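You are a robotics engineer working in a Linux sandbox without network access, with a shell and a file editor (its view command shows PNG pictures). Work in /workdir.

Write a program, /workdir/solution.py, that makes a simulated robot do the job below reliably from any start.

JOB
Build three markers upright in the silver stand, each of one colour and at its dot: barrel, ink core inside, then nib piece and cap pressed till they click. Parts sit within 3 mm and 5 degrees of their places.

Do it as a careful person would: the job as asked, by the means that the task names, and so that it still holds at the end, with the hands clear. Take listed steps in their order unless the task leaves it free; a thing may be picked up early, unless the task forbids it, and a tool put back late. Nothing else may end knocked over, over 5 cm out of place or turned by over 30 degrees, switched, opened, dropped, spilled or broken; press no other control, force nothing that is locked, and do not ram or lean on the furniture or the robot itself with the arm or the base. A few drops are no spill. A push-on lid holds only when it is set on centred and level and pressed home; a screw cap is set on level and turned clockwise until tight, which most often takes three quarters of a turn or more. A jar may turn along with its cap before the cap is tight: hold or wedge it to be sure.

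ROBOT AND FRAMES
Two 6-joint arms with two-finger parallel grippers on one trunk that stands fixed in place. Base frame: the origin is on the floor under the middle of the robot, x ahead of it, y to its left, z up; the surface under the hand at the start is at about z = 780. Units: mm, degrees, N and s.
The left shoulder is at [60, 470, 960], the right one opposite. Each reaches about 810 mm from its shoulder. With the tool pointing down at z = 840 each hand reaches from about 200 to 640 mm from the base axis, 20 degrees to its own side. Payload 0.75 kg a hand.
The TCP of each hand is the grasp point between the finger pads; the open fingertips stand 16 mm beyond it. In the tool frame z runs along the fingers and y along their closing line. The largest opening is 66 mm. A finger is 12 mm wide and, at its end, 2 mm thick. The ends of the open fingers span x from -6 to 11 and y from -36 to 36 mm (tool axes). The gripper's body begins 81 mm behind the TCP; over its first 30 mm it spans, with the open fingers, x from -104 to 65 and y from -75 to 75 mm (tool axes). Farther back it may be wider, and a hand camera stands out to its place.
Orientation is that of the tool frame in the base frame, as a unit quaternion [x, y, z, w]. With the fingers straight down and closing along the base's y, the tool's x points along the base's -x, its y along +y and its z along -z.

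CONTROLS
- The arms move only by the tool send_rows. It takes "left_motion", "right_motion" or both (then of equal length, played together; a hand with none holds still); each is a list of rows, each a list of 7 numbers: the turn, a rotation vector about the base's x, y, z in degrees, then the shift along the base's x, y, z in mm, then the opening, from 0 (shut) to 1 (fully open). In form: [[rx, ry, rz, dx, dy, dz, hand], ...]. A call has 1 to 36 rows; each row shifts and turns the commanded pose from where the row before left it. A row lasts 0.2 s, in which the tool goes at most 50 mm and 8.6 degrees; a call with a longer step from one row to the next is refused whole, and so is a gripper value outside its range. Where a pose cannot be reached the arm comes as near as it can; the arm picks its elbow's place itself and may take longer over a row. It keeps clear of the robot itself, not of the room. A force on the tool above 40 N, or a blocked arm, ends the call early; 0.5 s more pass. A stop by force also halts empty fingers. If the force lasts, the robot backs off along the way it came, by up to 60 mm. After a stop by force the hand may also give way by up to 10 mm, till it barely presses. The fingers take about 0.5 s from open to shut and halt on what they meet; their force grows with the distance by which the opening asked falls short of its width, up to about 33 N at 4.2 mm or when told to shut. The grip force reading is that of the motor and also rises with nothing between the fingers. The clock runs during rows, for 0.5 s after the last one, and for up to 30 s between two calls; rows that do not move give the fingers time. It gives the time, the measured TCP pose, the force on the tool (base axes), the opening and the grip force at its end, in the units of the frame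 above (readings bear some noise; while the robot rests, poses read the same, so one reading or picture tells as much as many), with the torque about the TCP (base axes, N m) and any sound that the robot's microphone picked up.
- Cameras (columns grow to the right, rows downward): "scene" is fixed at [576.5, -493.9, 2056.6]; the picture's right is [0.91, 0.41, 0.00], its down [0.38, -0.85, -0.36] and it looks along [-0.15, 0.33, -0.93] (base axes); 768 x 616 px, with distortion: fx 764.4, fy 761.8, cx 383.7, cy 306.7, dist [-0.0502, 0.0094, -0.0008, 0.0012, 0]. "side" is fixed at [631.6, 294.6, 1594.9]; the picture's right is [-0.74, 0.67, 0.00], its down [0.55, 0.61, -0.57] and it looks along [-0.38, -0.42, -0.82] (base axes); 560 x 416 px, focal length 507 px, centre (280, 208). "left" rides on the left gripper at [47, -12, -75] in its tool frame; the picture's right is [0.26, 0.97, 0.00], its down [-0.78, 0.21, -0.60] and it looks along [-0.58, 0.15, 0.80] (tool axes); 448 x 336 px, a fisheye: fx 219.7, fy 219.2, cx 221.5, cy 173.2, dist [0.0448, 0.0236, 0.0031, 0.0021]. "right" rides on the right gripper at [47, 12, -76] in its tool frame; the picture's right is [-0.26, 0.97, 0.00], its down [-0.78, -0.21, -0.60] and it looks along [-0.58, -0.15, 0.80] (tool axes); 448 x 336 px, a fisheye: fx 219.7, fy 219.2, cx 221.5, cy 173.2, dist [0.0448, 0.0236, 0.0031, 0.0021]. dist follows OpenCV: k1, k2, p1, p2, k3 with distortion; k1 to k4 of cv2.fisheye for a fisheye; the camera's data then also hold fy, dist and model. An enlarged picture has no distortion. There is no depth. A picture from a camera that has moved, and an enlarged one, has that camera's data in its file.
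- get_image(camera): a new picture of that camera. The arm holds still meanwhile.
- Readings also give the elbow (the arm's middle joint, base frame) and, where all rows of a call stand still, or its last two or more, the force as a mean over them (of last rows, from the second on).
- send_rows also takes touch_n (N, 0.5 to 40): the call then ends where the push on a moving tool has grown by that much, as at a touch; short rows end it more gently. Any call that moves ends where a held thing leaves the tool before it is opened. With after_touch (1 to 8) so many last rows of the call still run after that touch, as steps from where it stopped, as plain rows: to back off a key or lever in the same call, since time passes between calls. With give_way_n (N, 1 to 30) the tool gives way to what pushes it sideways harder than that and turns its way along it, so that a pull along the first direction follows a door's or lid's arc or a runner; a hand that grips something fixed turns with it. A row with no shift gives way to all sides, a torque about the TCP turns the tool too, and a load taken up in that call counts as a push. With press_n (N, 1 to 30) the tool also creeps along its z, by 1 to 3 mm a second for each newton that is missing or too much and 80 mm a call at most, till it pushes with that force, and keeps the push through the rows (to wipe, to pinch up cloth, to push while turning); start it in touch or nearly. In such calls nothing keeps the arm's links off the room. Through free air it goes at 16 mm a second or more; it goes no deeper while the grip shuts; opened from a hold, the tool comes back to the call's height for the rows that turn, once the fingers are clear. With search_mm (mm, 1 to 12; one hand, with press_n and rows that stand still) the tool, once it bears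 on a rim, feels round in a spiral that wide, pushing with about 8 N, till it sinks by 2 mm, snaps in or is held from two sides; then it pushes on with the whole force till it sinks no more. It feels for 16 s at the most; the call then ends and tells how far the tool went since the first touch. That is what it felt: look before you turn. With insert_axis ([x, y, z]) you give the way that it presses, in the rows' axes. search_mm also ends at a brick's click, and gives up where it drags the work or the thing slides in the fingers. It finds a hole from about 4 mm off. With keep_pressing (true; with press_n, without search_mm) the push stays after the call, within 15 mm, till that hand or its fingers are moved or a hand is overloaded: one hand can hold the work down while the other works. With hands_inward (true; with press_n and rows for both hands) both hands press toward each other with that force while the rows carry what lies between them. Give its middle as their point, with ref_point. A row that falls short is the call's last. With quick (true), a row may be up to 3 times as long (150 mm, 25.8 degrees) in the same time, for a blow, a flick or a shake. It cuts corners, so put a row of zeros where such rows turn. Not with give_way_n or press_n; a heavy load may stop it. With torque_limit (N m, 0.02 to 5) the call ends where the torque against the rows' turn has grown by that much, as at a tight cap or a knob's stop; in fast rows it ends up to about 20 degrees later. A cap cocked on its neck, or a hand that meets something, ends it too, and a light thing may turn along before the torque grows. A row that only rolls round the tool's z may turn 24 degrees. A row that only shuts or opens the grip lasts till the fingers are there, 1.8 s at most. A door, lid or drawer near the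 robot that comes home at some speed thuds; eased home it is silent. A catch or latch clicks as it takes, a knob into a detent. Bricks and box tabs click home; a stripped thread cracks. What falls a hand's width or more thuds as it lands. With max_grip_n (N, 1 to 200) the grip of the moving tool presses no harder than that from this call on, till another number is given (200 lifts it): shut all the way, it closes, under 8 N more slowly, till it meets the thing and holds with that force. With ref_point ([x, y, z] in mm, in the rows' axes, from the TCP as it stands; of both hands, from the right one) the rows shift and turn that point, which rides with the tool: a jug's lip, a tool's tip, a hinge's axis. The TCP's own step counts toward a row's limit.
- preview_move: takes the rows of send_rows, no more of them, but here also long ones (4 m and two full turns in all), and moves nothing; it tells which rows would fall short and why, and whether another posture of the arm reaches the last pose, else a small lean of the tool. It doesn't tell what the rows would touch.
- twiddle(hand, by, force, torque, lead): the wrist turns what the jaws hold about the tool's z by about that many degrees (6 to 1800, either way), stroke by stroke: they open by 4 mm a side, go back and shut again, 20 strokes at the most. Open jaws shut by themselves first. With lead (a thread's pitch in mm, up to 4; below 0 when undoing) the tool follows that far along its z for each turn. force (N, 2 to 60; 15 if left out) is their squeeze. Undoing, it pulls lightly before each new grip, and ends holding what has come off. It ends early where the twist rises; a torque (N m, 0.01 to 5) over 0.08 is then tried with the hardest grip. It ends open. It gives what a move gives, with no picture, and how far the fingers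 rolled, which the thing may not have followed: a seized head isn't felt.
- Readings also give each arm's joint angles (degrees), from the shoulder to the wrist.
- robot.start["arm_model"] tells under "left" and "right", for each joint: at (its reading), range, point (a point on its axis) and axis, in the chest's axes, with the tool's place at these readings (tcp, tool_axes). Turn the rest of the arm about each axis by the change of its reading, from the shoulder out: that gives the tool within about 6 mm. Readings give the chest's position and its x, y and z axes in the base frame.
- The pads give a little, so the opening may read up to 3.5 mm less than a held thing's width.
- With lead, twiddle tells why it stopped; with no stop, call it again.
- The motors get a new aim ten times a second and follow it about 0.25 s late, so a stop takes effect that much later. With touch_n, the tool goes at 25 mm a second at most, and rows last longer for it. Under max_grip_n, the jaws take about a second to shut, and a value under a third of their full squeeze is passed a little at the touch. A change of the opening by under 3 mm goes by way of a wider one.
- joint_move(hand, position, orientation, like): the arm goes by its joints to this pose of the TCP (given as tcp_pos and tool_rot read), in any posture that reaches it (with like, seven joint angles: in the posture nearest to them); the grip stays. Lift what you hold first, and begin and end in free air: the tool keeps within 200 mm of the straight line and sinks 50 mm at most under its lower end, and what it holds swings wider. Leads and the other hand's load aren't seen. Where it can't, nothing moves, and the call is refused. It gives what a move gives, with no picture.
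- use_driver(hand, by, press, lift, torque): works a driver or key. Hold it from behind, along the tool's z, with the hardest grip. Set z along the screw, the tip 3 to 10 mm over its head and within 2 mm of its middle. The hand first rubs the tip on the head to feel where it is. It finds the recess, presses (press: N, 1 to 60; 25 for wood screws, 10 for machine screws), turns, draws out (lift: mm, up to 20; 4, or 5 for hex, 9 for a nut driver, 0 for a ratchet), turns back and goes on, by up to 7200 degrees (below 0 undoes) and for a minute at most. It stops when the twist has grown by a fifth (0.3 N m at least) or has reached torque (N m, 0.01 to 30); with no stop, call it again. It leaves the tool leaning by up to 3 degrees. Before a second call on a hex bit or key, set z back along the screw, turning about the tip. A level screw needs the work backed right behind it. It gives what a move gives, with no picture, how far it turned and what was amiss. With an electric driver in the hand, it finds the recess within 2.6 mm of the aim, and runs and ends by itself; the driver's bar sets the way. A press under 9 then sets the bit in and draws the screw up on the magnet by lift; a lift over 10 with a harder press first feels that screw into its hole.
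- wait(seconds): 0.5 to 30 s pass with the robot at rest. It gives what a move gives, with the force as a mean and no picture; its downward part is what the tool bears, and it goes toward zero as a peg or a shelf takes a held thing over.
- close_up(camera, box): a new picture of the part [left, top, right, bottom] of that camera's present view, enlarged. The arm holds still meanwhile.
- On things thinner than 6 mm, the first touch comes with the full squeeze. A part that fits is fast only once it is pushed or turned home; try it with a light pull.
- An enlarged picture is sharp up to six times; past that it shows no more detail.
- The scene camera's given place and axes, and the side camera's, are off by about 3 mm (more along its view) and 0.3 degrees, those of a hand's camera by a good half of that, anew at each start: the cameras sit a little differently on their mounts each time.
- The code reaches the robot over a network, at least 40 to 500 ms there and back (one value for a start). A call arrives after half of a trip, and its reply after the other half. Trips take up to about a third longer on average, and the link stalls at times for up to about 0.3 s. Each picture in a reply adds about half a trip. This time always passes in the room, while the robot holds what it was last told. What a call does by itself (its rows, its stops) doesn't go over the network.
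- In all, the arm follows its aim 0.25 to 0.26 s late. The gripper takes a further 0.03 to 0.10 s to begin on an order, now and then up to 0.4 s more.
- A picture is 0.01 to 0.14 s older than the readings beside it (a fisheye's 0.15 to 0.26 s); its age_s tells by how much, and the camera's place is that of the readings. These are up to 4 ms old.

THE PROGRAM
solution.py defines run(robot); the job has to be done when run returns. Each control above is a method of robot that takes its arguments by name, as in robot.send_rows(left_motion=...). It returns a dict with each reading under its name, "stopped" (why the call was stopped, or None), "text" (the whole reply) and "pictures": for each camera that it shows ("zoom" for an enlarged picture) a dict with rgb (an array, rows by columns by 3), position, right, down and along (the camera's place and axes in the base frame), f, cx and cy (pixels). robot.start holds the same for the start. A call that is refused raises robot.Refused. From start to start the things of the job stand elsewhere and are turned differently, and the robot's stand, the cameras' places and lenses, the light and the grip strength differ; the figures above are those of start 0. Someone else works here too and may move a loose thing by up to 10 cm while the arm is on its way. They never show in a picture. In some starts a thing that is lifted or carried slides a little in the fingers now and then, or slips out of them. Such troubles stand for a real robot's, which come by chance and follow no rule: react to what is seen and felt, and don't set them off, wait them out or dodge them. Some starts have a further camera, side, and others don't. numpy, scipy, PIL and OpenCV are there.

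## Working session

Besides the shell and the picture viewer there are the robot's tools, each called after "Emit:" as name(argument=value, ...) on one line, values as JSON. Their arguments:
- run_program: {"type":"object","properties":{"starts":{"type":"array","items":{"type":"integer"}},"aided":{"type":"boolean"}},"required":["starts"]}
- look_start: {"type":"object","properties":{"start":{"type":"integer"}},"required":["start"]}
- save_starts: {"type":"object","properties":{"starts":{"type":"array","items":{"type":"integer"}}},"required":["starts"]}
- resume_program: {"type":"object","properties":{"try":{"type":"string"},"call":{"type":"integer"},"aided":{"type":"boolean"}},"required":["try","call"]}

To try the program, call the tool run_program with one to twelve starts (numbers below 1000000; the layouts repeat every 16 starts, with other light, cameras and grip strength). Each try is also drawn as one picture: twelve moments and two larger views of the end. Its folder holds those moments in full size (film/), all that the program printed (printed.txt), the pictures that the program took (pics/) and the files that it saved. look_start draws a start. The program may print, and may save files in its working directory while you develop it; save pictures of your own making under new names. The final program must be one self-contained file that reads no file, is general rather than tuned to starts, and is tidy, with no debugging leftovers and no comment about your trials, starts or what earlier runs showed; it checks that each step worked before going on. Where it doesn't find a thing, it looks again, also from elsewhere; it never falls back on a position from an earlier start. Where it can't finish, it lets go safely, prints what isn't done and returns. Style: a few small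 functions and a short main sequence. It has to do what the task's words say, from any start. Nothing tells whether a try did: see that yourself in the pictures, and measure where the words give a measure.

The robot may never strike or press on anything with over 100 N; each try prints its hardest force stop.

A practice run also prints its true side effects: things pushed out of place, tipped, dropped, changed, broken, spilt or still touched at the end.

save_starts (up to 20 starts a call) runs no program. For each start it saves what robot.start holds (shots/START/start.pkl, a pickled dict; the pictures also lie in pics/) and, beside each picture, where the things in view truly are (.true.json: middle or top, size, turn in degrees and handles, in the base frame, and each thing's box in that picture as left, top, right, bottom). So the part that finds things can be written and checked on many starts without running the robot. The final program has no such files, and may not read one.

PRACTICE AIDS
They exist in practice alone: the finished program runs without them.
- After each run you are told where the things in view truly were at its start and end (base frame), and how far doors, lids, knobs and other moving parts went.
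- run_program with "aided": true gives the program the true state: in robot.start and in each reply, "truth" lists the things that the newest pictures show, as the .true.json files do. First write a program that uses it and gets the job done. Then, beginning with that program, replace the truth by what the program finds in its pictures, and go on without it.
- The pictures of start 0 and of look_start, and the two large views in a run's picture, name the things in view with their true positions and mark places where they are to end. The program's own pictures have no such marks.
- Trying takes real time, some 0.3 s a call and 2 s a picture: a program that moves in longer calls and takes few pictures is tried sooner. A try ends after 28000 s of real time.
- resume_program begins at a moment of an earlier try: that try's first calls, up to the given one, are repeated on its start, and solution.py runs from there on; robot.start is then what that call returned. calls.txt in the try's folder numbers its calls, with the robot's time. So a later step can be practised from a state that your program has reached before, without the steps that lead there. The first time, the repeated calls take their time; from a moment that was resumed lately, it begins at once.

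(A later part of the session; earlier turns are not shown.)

View /workdir/view/a.png

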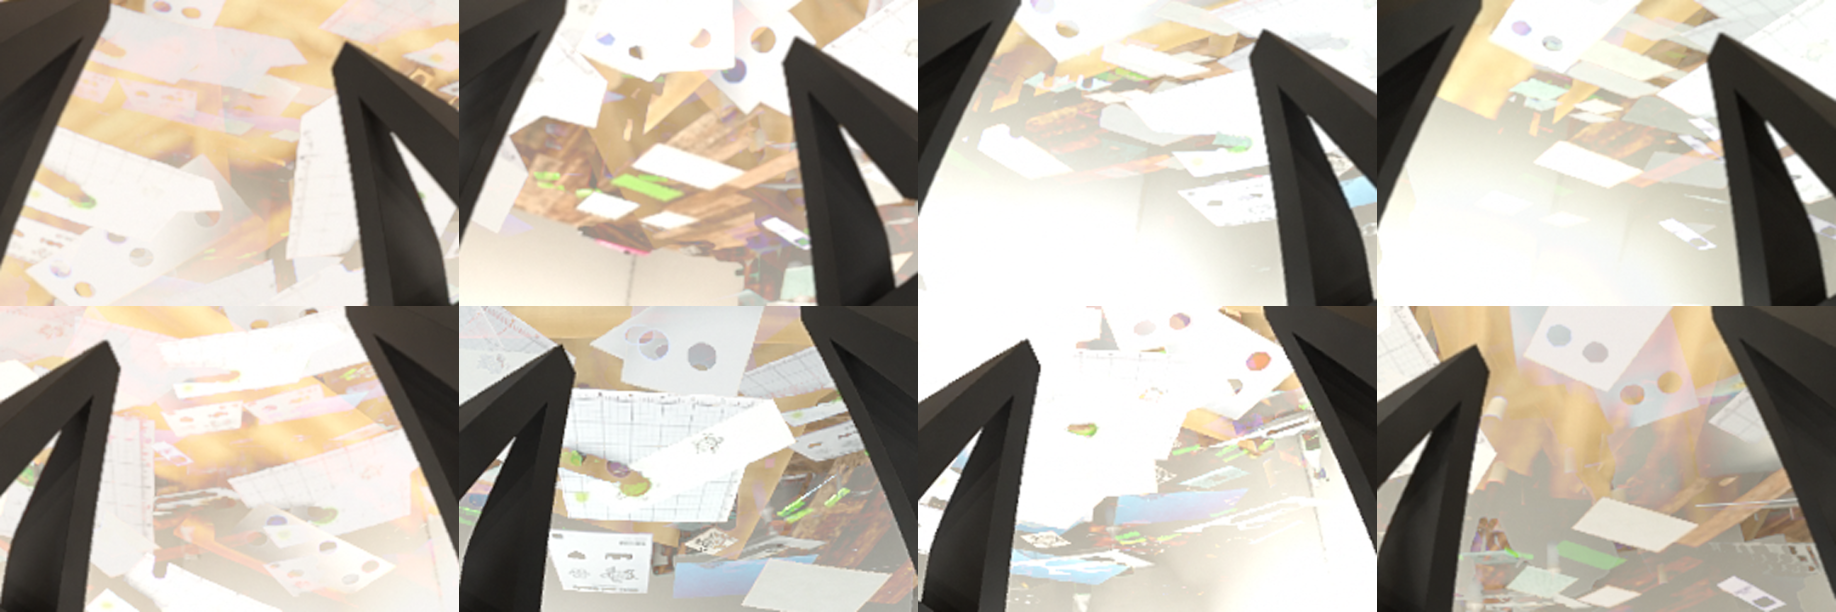

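```bash
cd /workdir; wc -l src/*.py dev/log.py; cat src/a_geo.py
```

```text
  189 src/a_geo.py
  200 src/b_arm.py
  203 src/c_parts.py
  145 src/d_bench.py
   94 src/e_plan.py
  128 src/f_survey.py
  266 src/g_handle.py
   48 src/h_job.py
  134 dev/log.py
 1407 total
from collections import namedtuple
from contextlib import suppress
from itertools import combinations, product

import cv2
import numpy as np
from scipy.optimize import least_squares
from scipy.spatial import KDTree
from scipy.spatial.transform import Rotation

UP = np.array([0., 0., 1.])
TABLE_Z, BOARD_Z, STAND_Z = 780., 791., 825.


class Trouble(Exception):
    """A step did not work."""


# ---------------------------------------------------------------- geometry

def unit(v):
    return v / np.maximum(np.linalg.norm(v, axis=-1, keepdims=True), 1e-9)


def rot(axis, degrees):
    c, s = np.cos(np.radians(degrees)), np.sin(np.radians(degrees))
    return np.array({'x': [[1, 0, 0], [0, c, -s], [0, s, c]],
                     'y': [[c, 0, s], [0, 1, 0], [-s, 0, c]],
                     'z': [[c, -s, 0], [s, c, 0], [0, 0, 1]]}[axis], float)


def spin(vector):
    return Rotation.from_rotvec(vector, degrees=True).as_matrix()


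def turn(to, start):
    """Rotation vector, in degrees, that takes one orientation to another."""
    return Rotation.from_matrix(to @ start.T).as_rotvec(degrees=True)


def heading(v):
    return np.degrees(np.arctan2(v[1], v[0]))


def tool(yaw, tilt):
    """Tool orientation whose fingers lean from straight down by tilt toward the heading yaw."""
    return rot('z', yaw) @ rot('y', 180 - tilt)


class View:
    """A picture with its lens and its place."""

    def __init__(self, picture):
        self.rgb = picture['rgb']
        self.place = np.array(picture['position'], float)
        self.axes = np.array([picture[k] for k in ('right', 'down', 'along')], float).T
        self.lens = np.array([[picture['f'], 0, picture['cx']],
                              [0, picture.get('fy', picture['f']), picture['cy']], [0, 0, 1]], float)
        self.fisheye = picture.get('model') == 'fisheye'
        self.dist = np.array(picture.get('dist', np.zeros(5)), float)
        self.cache = {}
        self.blinds, self.parts = [], []  # clouds of points that hide things in it, and parts known to be in it

    def project(self, points):
        x, y, z = np.moveaxis((points - self.place) @ self.axes, -1, 0)
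        k = self.dist
        if self.fisheye:
            r = np.maximum(np.hypot(x, y), 1e-9)
            a = np.arctan2(r, z)
            gain = a * np.polyval([*k[::-1], 1], a * a) / r
            x, y = x * gain, y * gain
        else:
            x, y = x / np.maximum(z, 1), y / np.maximum(z, 1)
            r2 = x * x + y * y
            gain = np.polyval([k[4], k[1], k[0], 1], r2)
            x, y = (x * gain + 2 * k[2] * x * y + k[3] * (r2 + 2 * x * x),
                    y * gain + 2 * k[3] * x * y + k[2] * (r2 + 2 * y * y))
        return np.stack([x, y], -1) * np.diag(self.lens)[:2] + self.lens[:2, 2]

    def rays(self, pixels):
        undistort = cv2.fisheye.undistortPoints if self.fisheye else cv2.undistortPoints
        flat = undistort(np.array(pixels, float).reshape(-1, 1, 2), self.lens, self.dist)[:, 0]
        return unit(np.c_[flat, np.ones(len(flat))] @ self.axes.T).reshape(*np.shape(pixels)[:-1], 3)

    def on_plane(self, pixels, z):
        rays = self.rays(pixels)
        return self.place + rays * (z - self.place[2]) / rays[..., 2:]

    def sample(self, image, pixels):
        grid = np.float32(pixels).reshape(-1, pixels.shape[-2], 2)
        values = cv2.remap(image, grid, None, cv2.INTER_LINEAR, borderMode=cv2.BORDER_REPLICATE)
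        return values.reshape(pixels.shape[:-1] + image.shape[2:])

    def scale(self, point):
        """Pixels per mm at the point."""
        return self.lens[0, 0] / np.linalg.norm(point - self.place)

    def shows(self, pixels, margin=2):
        return ((pixels > margin) & (pixels < np.array(self.rgb.shape[1::-1]) - 1 - margin)).all(-1)


# -------------------------------------------------------------- kinematics

SIDES = {'left': -1, 'right': 1}
UPPER_ARM, FOREARM, WRIST = np.array([59.5, 0, 300]), 300., 199.8
REACH = 592  # from the shoulder to the wrist, with the elbow still a little bent
JOINT_RANGE = np.array([[-160, -95, 28, -160, 14, -165], [160, 65, 165, 160, 120, 165]])


def shoulder(side):
    return np.array([60, -470. * SIDES[side], 960])


def chain(side, q):
    """The tool's pose, and the axis and a point of each joint."""
    s = SIDES[side]
    frames = [rot('z', s * q[0])]
    for axis, angle in zip('yyzyz', (q[1], q[2], s * q[3], q[4], s * q[5])):
        frames.append(frames[-1] @ rot(axis, angle))
    elbow = shoulder(side) + frames[1] @ UPPER_ARM
    wrist = elbow + FOREARM * frames[2][:, 2]
    axes = np.array([f[:, 1] if i in (1, 2, 4) else s * f[:, 2] for i, f in enumerate(frames)])
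    points = np.array([shoulder(side), shoulder(side), elbow, wrist, wrist, wrist])
    return wrist + WRIST * frames[5][:, 2], frames[5], axes, points


def forward(side, q):
    return chain(side, q)[:2]


def inverse(side, p, R):
    """Joint angles for a tool pose; beyond reach, for the nearest one of the same height and orientation."""
    s, upper = SIDES[side], np.linalg.norm(UPPER_ARM)
    w = p - WRIST * R[:, 2] - shoulder(side)
    out = min(np.hypot(*w[:2]), np.sqrt(max(REACH ** 2 - w[2] ** 2, 0)))
    bend = np.arccos(np.clip((out ** 2 + w[2] ** 2 - upper ** 2 - FOREARM ** 2) / (2 * upper * FOREARM), -1, 1))
    crook = np.arctan2(UPPER_ARM[0], UPPER_ARM[2])
    lean = np.arctan2(out, w[2]) - np.arctan2(FOREARM * np.sin(bend), upper + FOREARM * np.cos(bend))
    swing, lift, elbow = np.degrees([np.arctan2(w[1], w[0]), lean - crook, bend + crook])
    M = (rot('z', swing) @ rot('y', lift + elbow)).T @ R
    wrist = [s * np.arctan2(M[1, 2], M[0, 2]), np.arccos(np.clip(M[2, 2], -1, 1)), s * np.arctan2(M[2, 1], -M[2, 0])]
    return np.r_[s * swing, lift, elbow, np.degrees(wrist)]


def jacobian(side, q):
    """The tool's shift (mm) and turn (degrees) for a degree of each joint."""
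    p, _, axes, points = chain(side, q)
    return np.vstack([np.radians(np.cross(axes, p - points)).T, axes.T])


def weight_torques(side, q):
    """What the arm's own weight puts on each joint, in N m."""
    _, R, axes, points = chain(side, q)
    links = [((points[0] + points[2]) / 2, 1., 1), ((points[2] + points[3]) / 2, .9, 2),
             (points[3] + R @ [-15, 0, 70], .9, 5)]
    torques = np.zeros(6)
    for centre, mass, joint in links:
        moments = np.cross(centre - points, -9.81e-3 * mass * UP)
        torques += (axes * moments).sum(1) * (np.arange(6) <= joint)
    return torques


# ----------------------------------------------------------------- gripper

PAD_X, FINGERTIP_Z = 3.5, 16  # the middle line of the pads and their end, in the tool frame


def lattice(near, far, counts):
    """Points that fill the solid between two rectangles of the tool frame, each given as z, x0, x1, y0, y1."""
    u, v, w = (a.ravel() for a in np.meshgrid(*(np.linspace(0, 1, n) for n in counts)))
    z, x0, x1, y0, y1 = (near + np.outer(w, np.subtract(far, near))).T
    return np.c_[x0 + u * (x1 - x0), y0 + v * (y1 - y0), z]


FINGER = lattice((16, -2, 10, 0, 3), (-45, -25, 26, 4, 27), (6, 3, 14))
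BODY = np.vstack([lattice((-55, -28, 28, -45, 45), (-75, -28, 28, -45, 45), (5, 7, 2)),
                  lattice((-75, -20, 20, -76, 76), (-101, -20, 20, -76, 76), (4, 14, 3)),
                  lattice((-72, 20, 66, -33, 33), (-95, 20, 66, -33, 33), (5, 7, 3)),
                  lattice((-97, -107, -38, -25, 25), (-140, -107, -38, -25, 25), (7, 5, 4)),
                  lattice((-110, -40, 30, -35, 35), (-230, -40, 30, -35, 35), (6, 6, 8))])


def fingers(gap):
    return [(FINGER + [0, gap / 2, 0]) * [1, sign, 1] for sign in (1, -1)]


def gripper(gap):
    """The whole hand as points of the tool frame."""
    return np.vstack([*fingers(gap), BODY])
```

```bash
cd /workdir; cat src/b_arm.py src/c_parts.py
```

```text
# --------------------------------------------------------------------- arm

class Arm:
    """One arm, moved by true poses: it allows for its joints' offsets, sag and friction."""

    # Expected size of the errors: joint offsets, sag per N m, base shift, camera shift, camera turn.
    SPREAD = np.r_[[3] * 6, .01, .3, .3, .5, .5, .01, [4] * 3, [1.5] * 3, [.2] * 3]

    def __init__(self, robot, side):
        self.robot, self.side = robot, side
        self.errors, self.sightings = np.zeros(len(self.SPREAD)), []
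        self.bias = np.zeros(6)
        self.opening, self.held, self.clicked = 66, None, False
        self.read(robot.start)
        self.aim, self.camera = self.q, self.view(robot.start['pictures'][side])

    def read(self, reply):
        self.gap, self.push = reply[self.side + '_finger_gap'], reply[self.side + '_wrist_force'][2]
        self.clicked |= 'snap' in reply['text']
        self.read_pose = (np.array(reply[self.side + '_tcp_pos'], float),
                          Rotation.from_quat(reply[self.side + '_tool_rot']).as_matrix())
        q = np.delete(reply[self.side + '_joint angles'], 2)
        p, R = forward(self.side, q)
        J = np.vstack([jacobian(self.side, q), 1.5 * np.eye(6)])
        miss = np.r_[self.read_pose[0] - p, turn(self.read_pose[1], R), np.zeros(6)]
        self.q = q + np.linalg.lstsq(J, miss, rcond=None)[0]

    def bend(self, q, errors):
        return errors[:6] + errors[6:12] * weight_torques(self.side, q)

    def pose(self, q=None, errors=None):
        """The tool's true pose."""
        q, errors = self.q if q is None else q, self.errors if errors is None else errors
        p, R = forward(self.side, q + self.bend(q, errors))
        return p + errors[12:15], R

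    def joints(self, p, R):
        """The joint readings at which the tool truly has this pose."""
        q = inverse(self.side, p - self.errors[12:15], R)
        return q - self.bend(q - self.bend(q, self.errors), self.errors)

    def place_of(self, points):
        p, R = self.pose()
        return p + points @ R.T

    def motions(self, point):
        """How a point of the tool frame shifts for a degree of each joint."""
        _, _, axes, points = chain(self.side, self.q + self.bend(self.q, self.errors))
        return np.radians(np.cross(axes, self.place_of(point) - self.errors[12:15] - points))

    def hold(self, part):
        """Notes where the part lies in the hand."""
        p, R = self.pose()
        self.held = part.placed((part.foot - p) @ R, part.axis @ R)

    def load(self):
        """The held part in the base frame."""
        return self.held.placed(self.place_of(self.held.foot), self.pose()[1] @ self.held.axis)

    def view(self, picture):
        view, (p, R) = View(picture), self.read_pose
        view.q, view.in_tool = self.q, (R.T @ (view.place - p), R.T @ view.axes)
        return self.mount(view, self.errors)

    def mount(self, view, errors):
        """Puts a picture of the hand's camera where it was truly taken."""
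        p, R = self.pose(view.q, errors)
        view.place = p + R @ (view.in_tool[0] + errors[15:18])
        view.axes = R @ spin(errors[18:21]) @ view.in_tool[1]
        return view

    def look(self):
        return self.view(self.robot.get_image(camera=self.side)['pictures'][self.side])

    def pixels(self, points, q):
        """Where the hand's camera would show the points at these joint angles."""
        self.camera.q = q
        return self.mount(self.camera, self.errors).project(points)

    def zoom(self, points, margin):
        """A close-up that shows the points and margin mm around them."""
        pixels = self.pixels(points, self.q)
        size = np.array(self.camera.rgb.shape[1::-1])
        half = np.ptp(pixels, axis=0).max() / 2 + margin * self.camera.scale(points.mean(0))
        half = np.clip(half, size[0] / 12, size[1] / 2)
        middle = np.clip((pixels.min(0) + pixels.max(0)) / 2, half, size - half)
        box = np.r_[middle - half, middle + half].astype(int).tolist()
        view = self.view(self.robot.close_up(camera=self.side, box=box)['pictures']['zoom'])
        view.blinds = [self.place_of(finger) for finger in fingers(self.gap)]
        view.parts = [self.load()] if self.held else []
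        return view

    def calibrate(self):
        def misfit(errors):
            misses = [(self.mount(view, errors).project(points) - pixels).ravel() * 700 / view.lens[0, 0]
                      for view, points, pixels in self.sightings]
            return np.concatenate(misses + [errors / self.SPREAD])
        self.errors = least_squares(misfit, self.errors, x_scale=self.SPREAD, loss='soft_l1', f_scale=2).x

    def leads(self, q):
        """How far each joint's aim has to lead to keep it moving forward and backward."""
        load = weight_torques(self.side, q)
        middle = -load * [0, .161, .14, .6, .5, 0]
        friction = np.abs(load) * [0, .139, .11, 0, 0, 0] + [.13, 0, 0, .15, .25, .18]
        return np.array([middle + friction, middle - friction]) + self.bias

    def play(self, aims, rest=1):
        """Sends the rows that take the arm's aim through these joint angles."""
        rows = []
        for aim in aims:
            (p0, R0), (p1, R1) = forward(self.side, self.aim), forward(self.side, aim)
            row = np.r_[turn(R1, R0), p1 - p0]
            count = int(max(np.linalg.norm(row[:3]) / 8.4, np.linalg.norm(row[3:]) / 48)) + 1
            rows += [[*(row / count).tolist(), self.opening / 66]] * count
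            self.aim = aim
        rows += [[0.] * 6 + [self.opening / 66]] * rest
        for i in range(0, len(rows), 36):
            reply = self.robot.send_rows(**{self.side + '_motion': rows[i:i + 36]})
            self.read(reply)
            if reply['stopped']:
                self.resync()
                raise Trouble(reply['stopped'])

    def resync(self):
        """Sets the arm's aim to where the arm is."""
        self.bias = np.zeros(6)
        self.aim = self.q + self.leads(self.q).mean(0)
        p, R = forward(self.side, self.aim)
        with suppress(self.robot.Refused):
            self.read(self.robot.joint_move(hand=self.side, position=p.tolist(),
                                            orientation=Rotation.from_matrix(R).as_quat().tolist(),
                                            like=np.insert(self.q, 2, 0).tolist()))

    def grip(self, width):
        self.opening = width
        self.play([], rest=3)

    def follow(self, path, free=True):
        """Moves through a path of joint angles, leading each joint by its friction, and lets the joints rest.

        From a move through free air it learns by how much the joints tend to miss.
        """
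        q = self.q
        lead, aims = self.leads(q).mean(0), []
        for goal in path:
            moves = np.abs(goal - q) * min(len(path), 4) > [.01, .03, .03, .05, .05, .2]
            wanted = np.where(moves, np.where(goal > q, *self.leads(goal)), lead)
            if np.abs(wanted - lead).max() > .6:
                aims.append(q + lead + .85 * (wanted - lead))
            lead, q = wanted, goal
            aims.append(q + lead)
        self.play(aims + [aims[-1]] * 2 + [q + self.leads(q).mean(0)], rest=0)
        if free:
            self.bias = self.bias + .25 * np.clip(q - self.q, -.8, .8)

    def nudge(self, step):
        """A small step of some joints; they back off first, since they would stick if they started from rest."""
        back = self.q - np.sign(step) * np.maximum([.18, 0, .4, .4, .4, .4] - np.abs(step) / 2, 0)
        self.follow([back, back, (back + self.q + step) / 2, self.q + step])

    def straight(self, start, end, speed):
        """Joint angles along the line between two poses, at speed mm a row."""
        shift, twist = end[0] - start[0], turn(end[1], start[1])
        count = int(max(np.linalg.norm(shift) / speed, np.linalg.norm(twist) / min(7, speed))) + 1
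        return [self.joints(start[0] + share * shift, spin(share * twist) @ start[1])
                for share in np.arange(1, count + 1) / count]

    def move(self, p, R, speed, free=True):
        self.follow(self.straight(self.pose(), (p, R), speed), free)

    def rise(self, height, speed=5):
        p, R = self.pose()
        self.move(p + height * UP, R, speed, free=False)

    def lowest(self, p, R):
        """The height of the lowest point of the hand and of what it holds."""
        points = gripper(self.opening)
        if self.held:
            points = np.vstack([points, self.held.ends() - self.held.radius * R[2]])
        return p[2] + (points @ R[2]).min()

    def travel(self, p, R, ceiling):
        """Goes straight up till all of the hand is above the ceiling, across, and straight down to the pose."""
        here = self.pose()
        start, end = ((a + max(0, ceiling - self.lowest(a, b)) * UP, b) for a, b in (here, (p, R)))
        up, goal = self.straight(here, start, 15), self.joints(*end)
        across = np.linspace(up[-1], goal, int(np.abs((goal - up[-1]) / [4, 4, 5, 7, 7, 7]).max()) + 2)
        for q in across[1:-1]:
            pose = self.pose(q)
            lever = np.hypot(*(pose[0] - shoulder(self.side))[:2])
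            q[1] -= np.degrees(max(0, ceiling - self.lowest(*pose)) / lever)
        self.follow([*up, *across, goal, *self.straight(end, (p, R), 15)])

    def park(self, ceiling):
        s = SIDES[self.side]
        place = np.array([280, -600 * s, 1080])
        if np.linalg.norm(self.pose()[0] - place) > 40:
            self.travel(place, tool(-30 * s, 0), ceiling)


# ------------------------------------------------------------------- parts

# Hue, its tolerance, and the saturations between which a colour begins, all in log chroma.
COLOURS = {'red': (-5, 28, .5, .75), 'purple': (55, 35, .15, .35), 'blue': (128, 37, .15, .35)}
TINTED, DARK, PLAIN = range(3)
# Each kind as a stack of cones from its foot up: height and radius at both ends, and the surface.
SHAPES = {
    'barrel': [(0, 5.7, .8, 6.5, TINTED), (.8, 6.5, 50, 6.5, TINTED), (50, 6.5, 72, 6.5, PLAIN),
               (72, 6.5, 100, 6.5, TINTED)],
    'core': [(0, 3.1, 1, 4.1, TINTED), (1, 4.1, 77, 4.1, TINTED), (77, 4.1, 78, 3.1, TINTED)],
    'nib': [(0, 3.4, 1.4, 4.5, DARK), (1.4, 4.5, 10, 4.5, DARK), (10, 6.5, 14, 6.5, TINTED),
            (14, 4.85, 25.8, 4.85, DARK), (25.8, 4.85, 27.3, 3.3, DARK), (27.3, 2.25, 31, 2.2, TINTED),
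            (31, 2.2, 37, .6, TINTED)],
    'cap': [(0, 7, 33.8, 7, TINTED), (33.8, 7, 35, 6, TINTED)],
}
DOT = [(27.95, 7, 28, 7, TINTED)]  # a dot of the stand, from the level of the holes' bottom
SEATS = {'barrel': 0, 'core': 12, 'nib': 90, 'cap': 104}  # height of each part's foot in the marker


def across(axis, first=None):
    """Two unit vectors square to the axis and to each other; the first is level unless it is given."""
    if first is None:
        first = np.cross(UP if abs(axis[2]) < .99 else [0, 1, 0], axis)
    first = unit(first - (first @ axis) * axis)
    return np.array([first, np.cross(axis, first)])


class Part:
    """A part, or a marker as far as it is built."""

    def __init__(self, kind, colour, foot, axis=UP, shape=None):
        self.kind, self.colour, self.foot, self.axis = kind, colour, np.array(foot, float), axis
        self.shape = shape or SHAPES[kind]
        self.length, self.radius = self.shape[-1][2], max(cone[1] for cone in self.shape)
        self.upright = axis[2] > .9

    def at(self, height):
        return self.foot + np.multiply.outer(height, self.axis)

    def ends(self):
        return self.at([0, self.length])

    def placed(self, foot, axis=None):
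        return Part(self.kind, self.colour, foot, self.axis if axis is None else axis, self.shape)

    def turned(self, twist, pivot):
        axis = spin(twist) @ self.axis
        return self.placed(self.at(pivot) - pivot * axis, axis)

    def fitted_with(self, kind):
        """The marker as it looks once a part of this kind is on it."""
        seat, shape = SEATS[kind], self.shape
        if kind == 'cap':
            shape = [cone for cone in shape if cone[0] < seat]
        added = [(z0 + seat, r0, z1 + seat, r1, surface) for z0, r0, z1, r1, surface in SHAPES[kind]]
        return Part('marker', self.colour, self.foot, self.axis, shape + [c for c in added if c[0] >= shape[-1][2]])

    def cones(self):
        """Each cone as the points of its two rims, with its surface."""
        angles = np.linspace(0, 2 * np.pi, 32, endpoint=False)
        rim = np.c_[np.cos(angles), np.sin(angles)] @ across(self.axis)
        return [(np.vstack([self.at(z0) + r0 * rim, self.at(z1) + r1 * rim]), surface)
                for z0, r0, z1, r1, surface in self.shape]

    def block(self):
        """The room that it takes, as a row for distances()."""
        span = self.length * self.axis[:2]
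        top = self.ends()[:, 2].max() + self.radius * np.hypot(*self.axis[:2])
        return [*self.at(self.length / 2)[:2], heading(span), np.hypot(*span) / 2, 0, self.radius, top]


def distances(points, blocks):
    """From each point to each upright block: x, y, heading, half length, half width, corner radius, top."""
    x, y, yaw, length, width, radius, top = np.transpose(blocks)
    flat = (points[:, :1] - x + 1j * (points[:, 1:2] - y)) * np.exp(-1j * np.radians(yaw))

    def outside(a, b):
        return np.hypot(np.maximum(a, 0), np.maximum(b, 0)) + np.minimum(np.maximum(a, b), 0)
    return outside(outside(np.abs(flat.real) - length, np.abs(flat.imag) - width) - radius, points[:, 2:] - top)


# ----------------------------------------------------------- seeing a part

def likeness(view, colour):
    """For each pixel, how much it looks like each kind of surface of a part of this colour."""
    if colour not in view.cache:
        rgb = cv2.GaussianBlur(np.float32(view.rgb), (0, 0), .8) + 6
        u, v = np.log(rgb[..., 0] / rgb[..., 1]), np.log(rgb[..., 2] / rgb[..., 1])
        hue, tolerance, faint, full = COLOURS[colour]
        off_hue = np.abs(np.degrees(np.arctan2(v, u)) - hue)
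        tinted = np.clip((tolerance - off_hue) / 12, 0, 1) * np.clip((np.hypot(u, v) - faint) / (full - faint), 0, 1)
        dark = np.clip((85 - rgb.max(2)) / 35, 0, 1) * (1 - tinted)
        view.cache[colour] = np.float32(np.dstack([tinted, dark, 1 - tinted - dark]))
    return view.cache[colour]


def outline(view, part, floor):
    """Points of the part above floor where the view should show an edge, their normals, and the surface inside."""
    others = [other for other in view.parts if other.kind != part.kind]
    cones = [(points, surface, owner) for owner in (part, *others) for points, surface in owner.cones()]
    cones.sort(key=lambda cone: -abs((cone[0].mean(0) - view.place) @ part.axis))
    cones += [(points, PLAIN, None) for points in view.blinds]
    labels, edges = np.zeros(view.rgb.shape[:2], np.uint8), []
    for label, (points, surface, owner) in enumerate(cones, 1):
        pixels = np.clip(view.project(points), -2e4, 2e4)
        hull = cv2.convexHull(np.float32(pixels), returnPoints=False)[:, 0]
        cv2.fillConvexPoly(labels, np.int32(16 * pixels[hull]), label, shift=4)
        if owner is part:
            ring = points[np.r_[hull, hull[0]]]
            walk = np.r_[0, np.cumsum(np.linalg.norm(np.diff(ring, axis=0), axis=1))]
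            stops = np.arange(.4, walk[-1], .8)
            edges.append([[np.interp(stops + d, walk, c) for c in ring.T] for d in (0, .1)] + [[0 * stops + label] * 3])
    points, ahead, own = np.concatenate(edges, 2).transpose(0, 2, 1)
    pixels, own = view.project(points), own[:, 0].astype(int)
    normals = unit(view.project(ahead) - pixels)[:, ::-1] * [1, -1]
    sides = np.rint(pixels + 2 * np.array([-normals, normals])).astype(int)
    inner, outer = labels[tuple(np.clip(sides[..., ::-1], 0, np.array(labels.shape) - 1).transpose(2, 0, 1))]
    surfaces = np.array([PLAIN] + [cone[1] for cone in cones])
    keep = (view.shows(pixels, 4) & (points[:, 2] > floor) & (inner <= own) & (outer < own)
            & (surfaces[outer] != surfaces[own]))
    return points[keep], normals[keep], surfaces[own[keep]]


def contrast(view, part, pixels, normals, surfaces):
    """How much the picture looks like the surface just inside these pixels, and just outside."""
    reach = max(1.5, view.scale(part.foot))
    like = view.sample(likeness(view, part.colour), pixels + reach * np.array([-normals, normals])[:, None])
    return (like * np.eye(3)[surfaces]).sum(-1)


def match(view, part, shifts, floor):
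    """How well the part's outline suits the picture (up to 1) at each of the shifts."""
    points, normals, surfaces = outline(view, part, floor)
    if len(points) < 15:
        return np.zeros(len(shifts))
    points, normals, surfaces = (a[::len(points) // 100 + 1] for a in (points, normals, surfaces))
    pixels = view.project(points + shifts[:, None])
    inner, outer = contrast(view, part, pixels, normals, surfaces)
    weights = np.where(surfaces == TINTED, 1, .4)
    return ((inner - outer) * view.shows(pixels)) @ weights / weights.sum()


def slide(views, guesses, shifts, floor):
    """The guess and shift that suit the pictures best: how well they do, and the part there."""
    scores = np.mean([[match(view, guess, shifts, floor) for guess in guesses] for view in views], 0)
    best, shift = np.unravel_index((scores - .002 * np.linalg.norm(shifts, axis=1)).argmax(), scores.shape)
    return scores[best, shift], guesses[best].placed(guesses[best].foot + shifts[shift])


def find_edges(view, part, width, floor):
    """The outline's points and normals, with how far out (pixels) and how clearly an edge is seen near each."""
    points, normals, surfaces = outline(view, part, floor)
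    if len(points) < 15:
        return points, normals, 0. * surfaces, 0. * surfaces
    steps = np.linspace(-1, 1, 25) * max(2.5, width * view.scale(part.foot))
    pixels = view.project(points) + steps[:, None, None] * normals
    image = cv2.GaussianBlur(np.float32(view.rgb), (0, 0), max(.7, steps[-1] / 12))
    rise = np.linalg.norm(view.sample(image, pixels + normals) - view.sample(image, pixels - normals), axis=-1)
    inner, outer = contrast(view, part, pixels, normals, surfaces)
    best = np.clip((rise * (.1 + inner) * (1.1 - outer)).argmax(0), 2, 22)
    column, around = np.arange(len(points)), np.array([[-1], [0], [1]])
    best += rise[best + around, column].argmax(0) - 1
    before, peak, after = rise[best + around, column]
    fraction = np.clip((after - before) / np.maximum(4 * peak - 2 * before - 2 * after, 1e-6), -1, 1)
    clear = np.clip(peak / 25, 0, 1) * np.clip(inner - outer, 0, 1)[best, column] * (peak >= np.maximum(before, after))
    return points, normals, steps[best] + fraction * (steps[1] - steps[0]), clear


def refine(views, start, freedom, pivot, floor):
    """Fits the part to the edges in the pictures; gives how well it then suits them, and the part.

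    Each row of freedom is a shift (mm) and a turn (degrees) about the height pivot by which the pose may be off.
    """
    part, amounts = start, np.zeros(len(freedom))
    for width in (2, 1.2, .7, .5, .5):
        rows = []
        for view in views:
            points, normals, misses, clear = find_edges(view, part, width, floor)
            motions = freedom[:, None, :3] + np.cross(np.radians(freedom[:, None, 3:]), points - part.at(pivot))
            slopes = 100 * ((view.project(points + motions / 100) - view.project(points)) * normals).sum(-1)
            rows.append(np.c_[np.c_[slopes.T, misses] / max(.5, width * view.scale(part.foot) / 6), clear])
        rows, step = np.vstack(rows), 0 * amounts
        slopes, misses, clear = rows[:, :-2], rows[:, -2], rows[:, -1]
        for spread in (4, 2, 1, 1):
            weighted = slopes.T * clear / (1 + ((misses - slopes @ step) / spread) ** 2) / 4
            step = np.linalg.solve(weighted @ slopes + np.eye(len(step)), weighted @ misses - amounts)
        amounts = amounts + step
        shift, twist = np.split(amounts @ freedom, 2)
        part = start.placed(start.foot + shift).turned(twist, pivot)
    return slide(views, [part], np.zeros((1, 3)), floor)


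def freedom(shifts, twists=()):
    """Rows for refine() from vectors by which a part may be shifted, and others by which it may be turned."""
    return np.array([[*v, 0, 0, 0] for v in shifts] + [[0, 0, 0, *v] for v in twists], float)


def grid(step, *reaches):
    """Shifts, step mm apart, up to each of the vectors either way."""
    counts = [round(np.linalg.norm(reach) / step) for reach in reaches]
    return np.array(list(product(*(np.linspace(-1, 1, 2 * n + 1) for n in counts)))) @ np.array(reaches, float)
```

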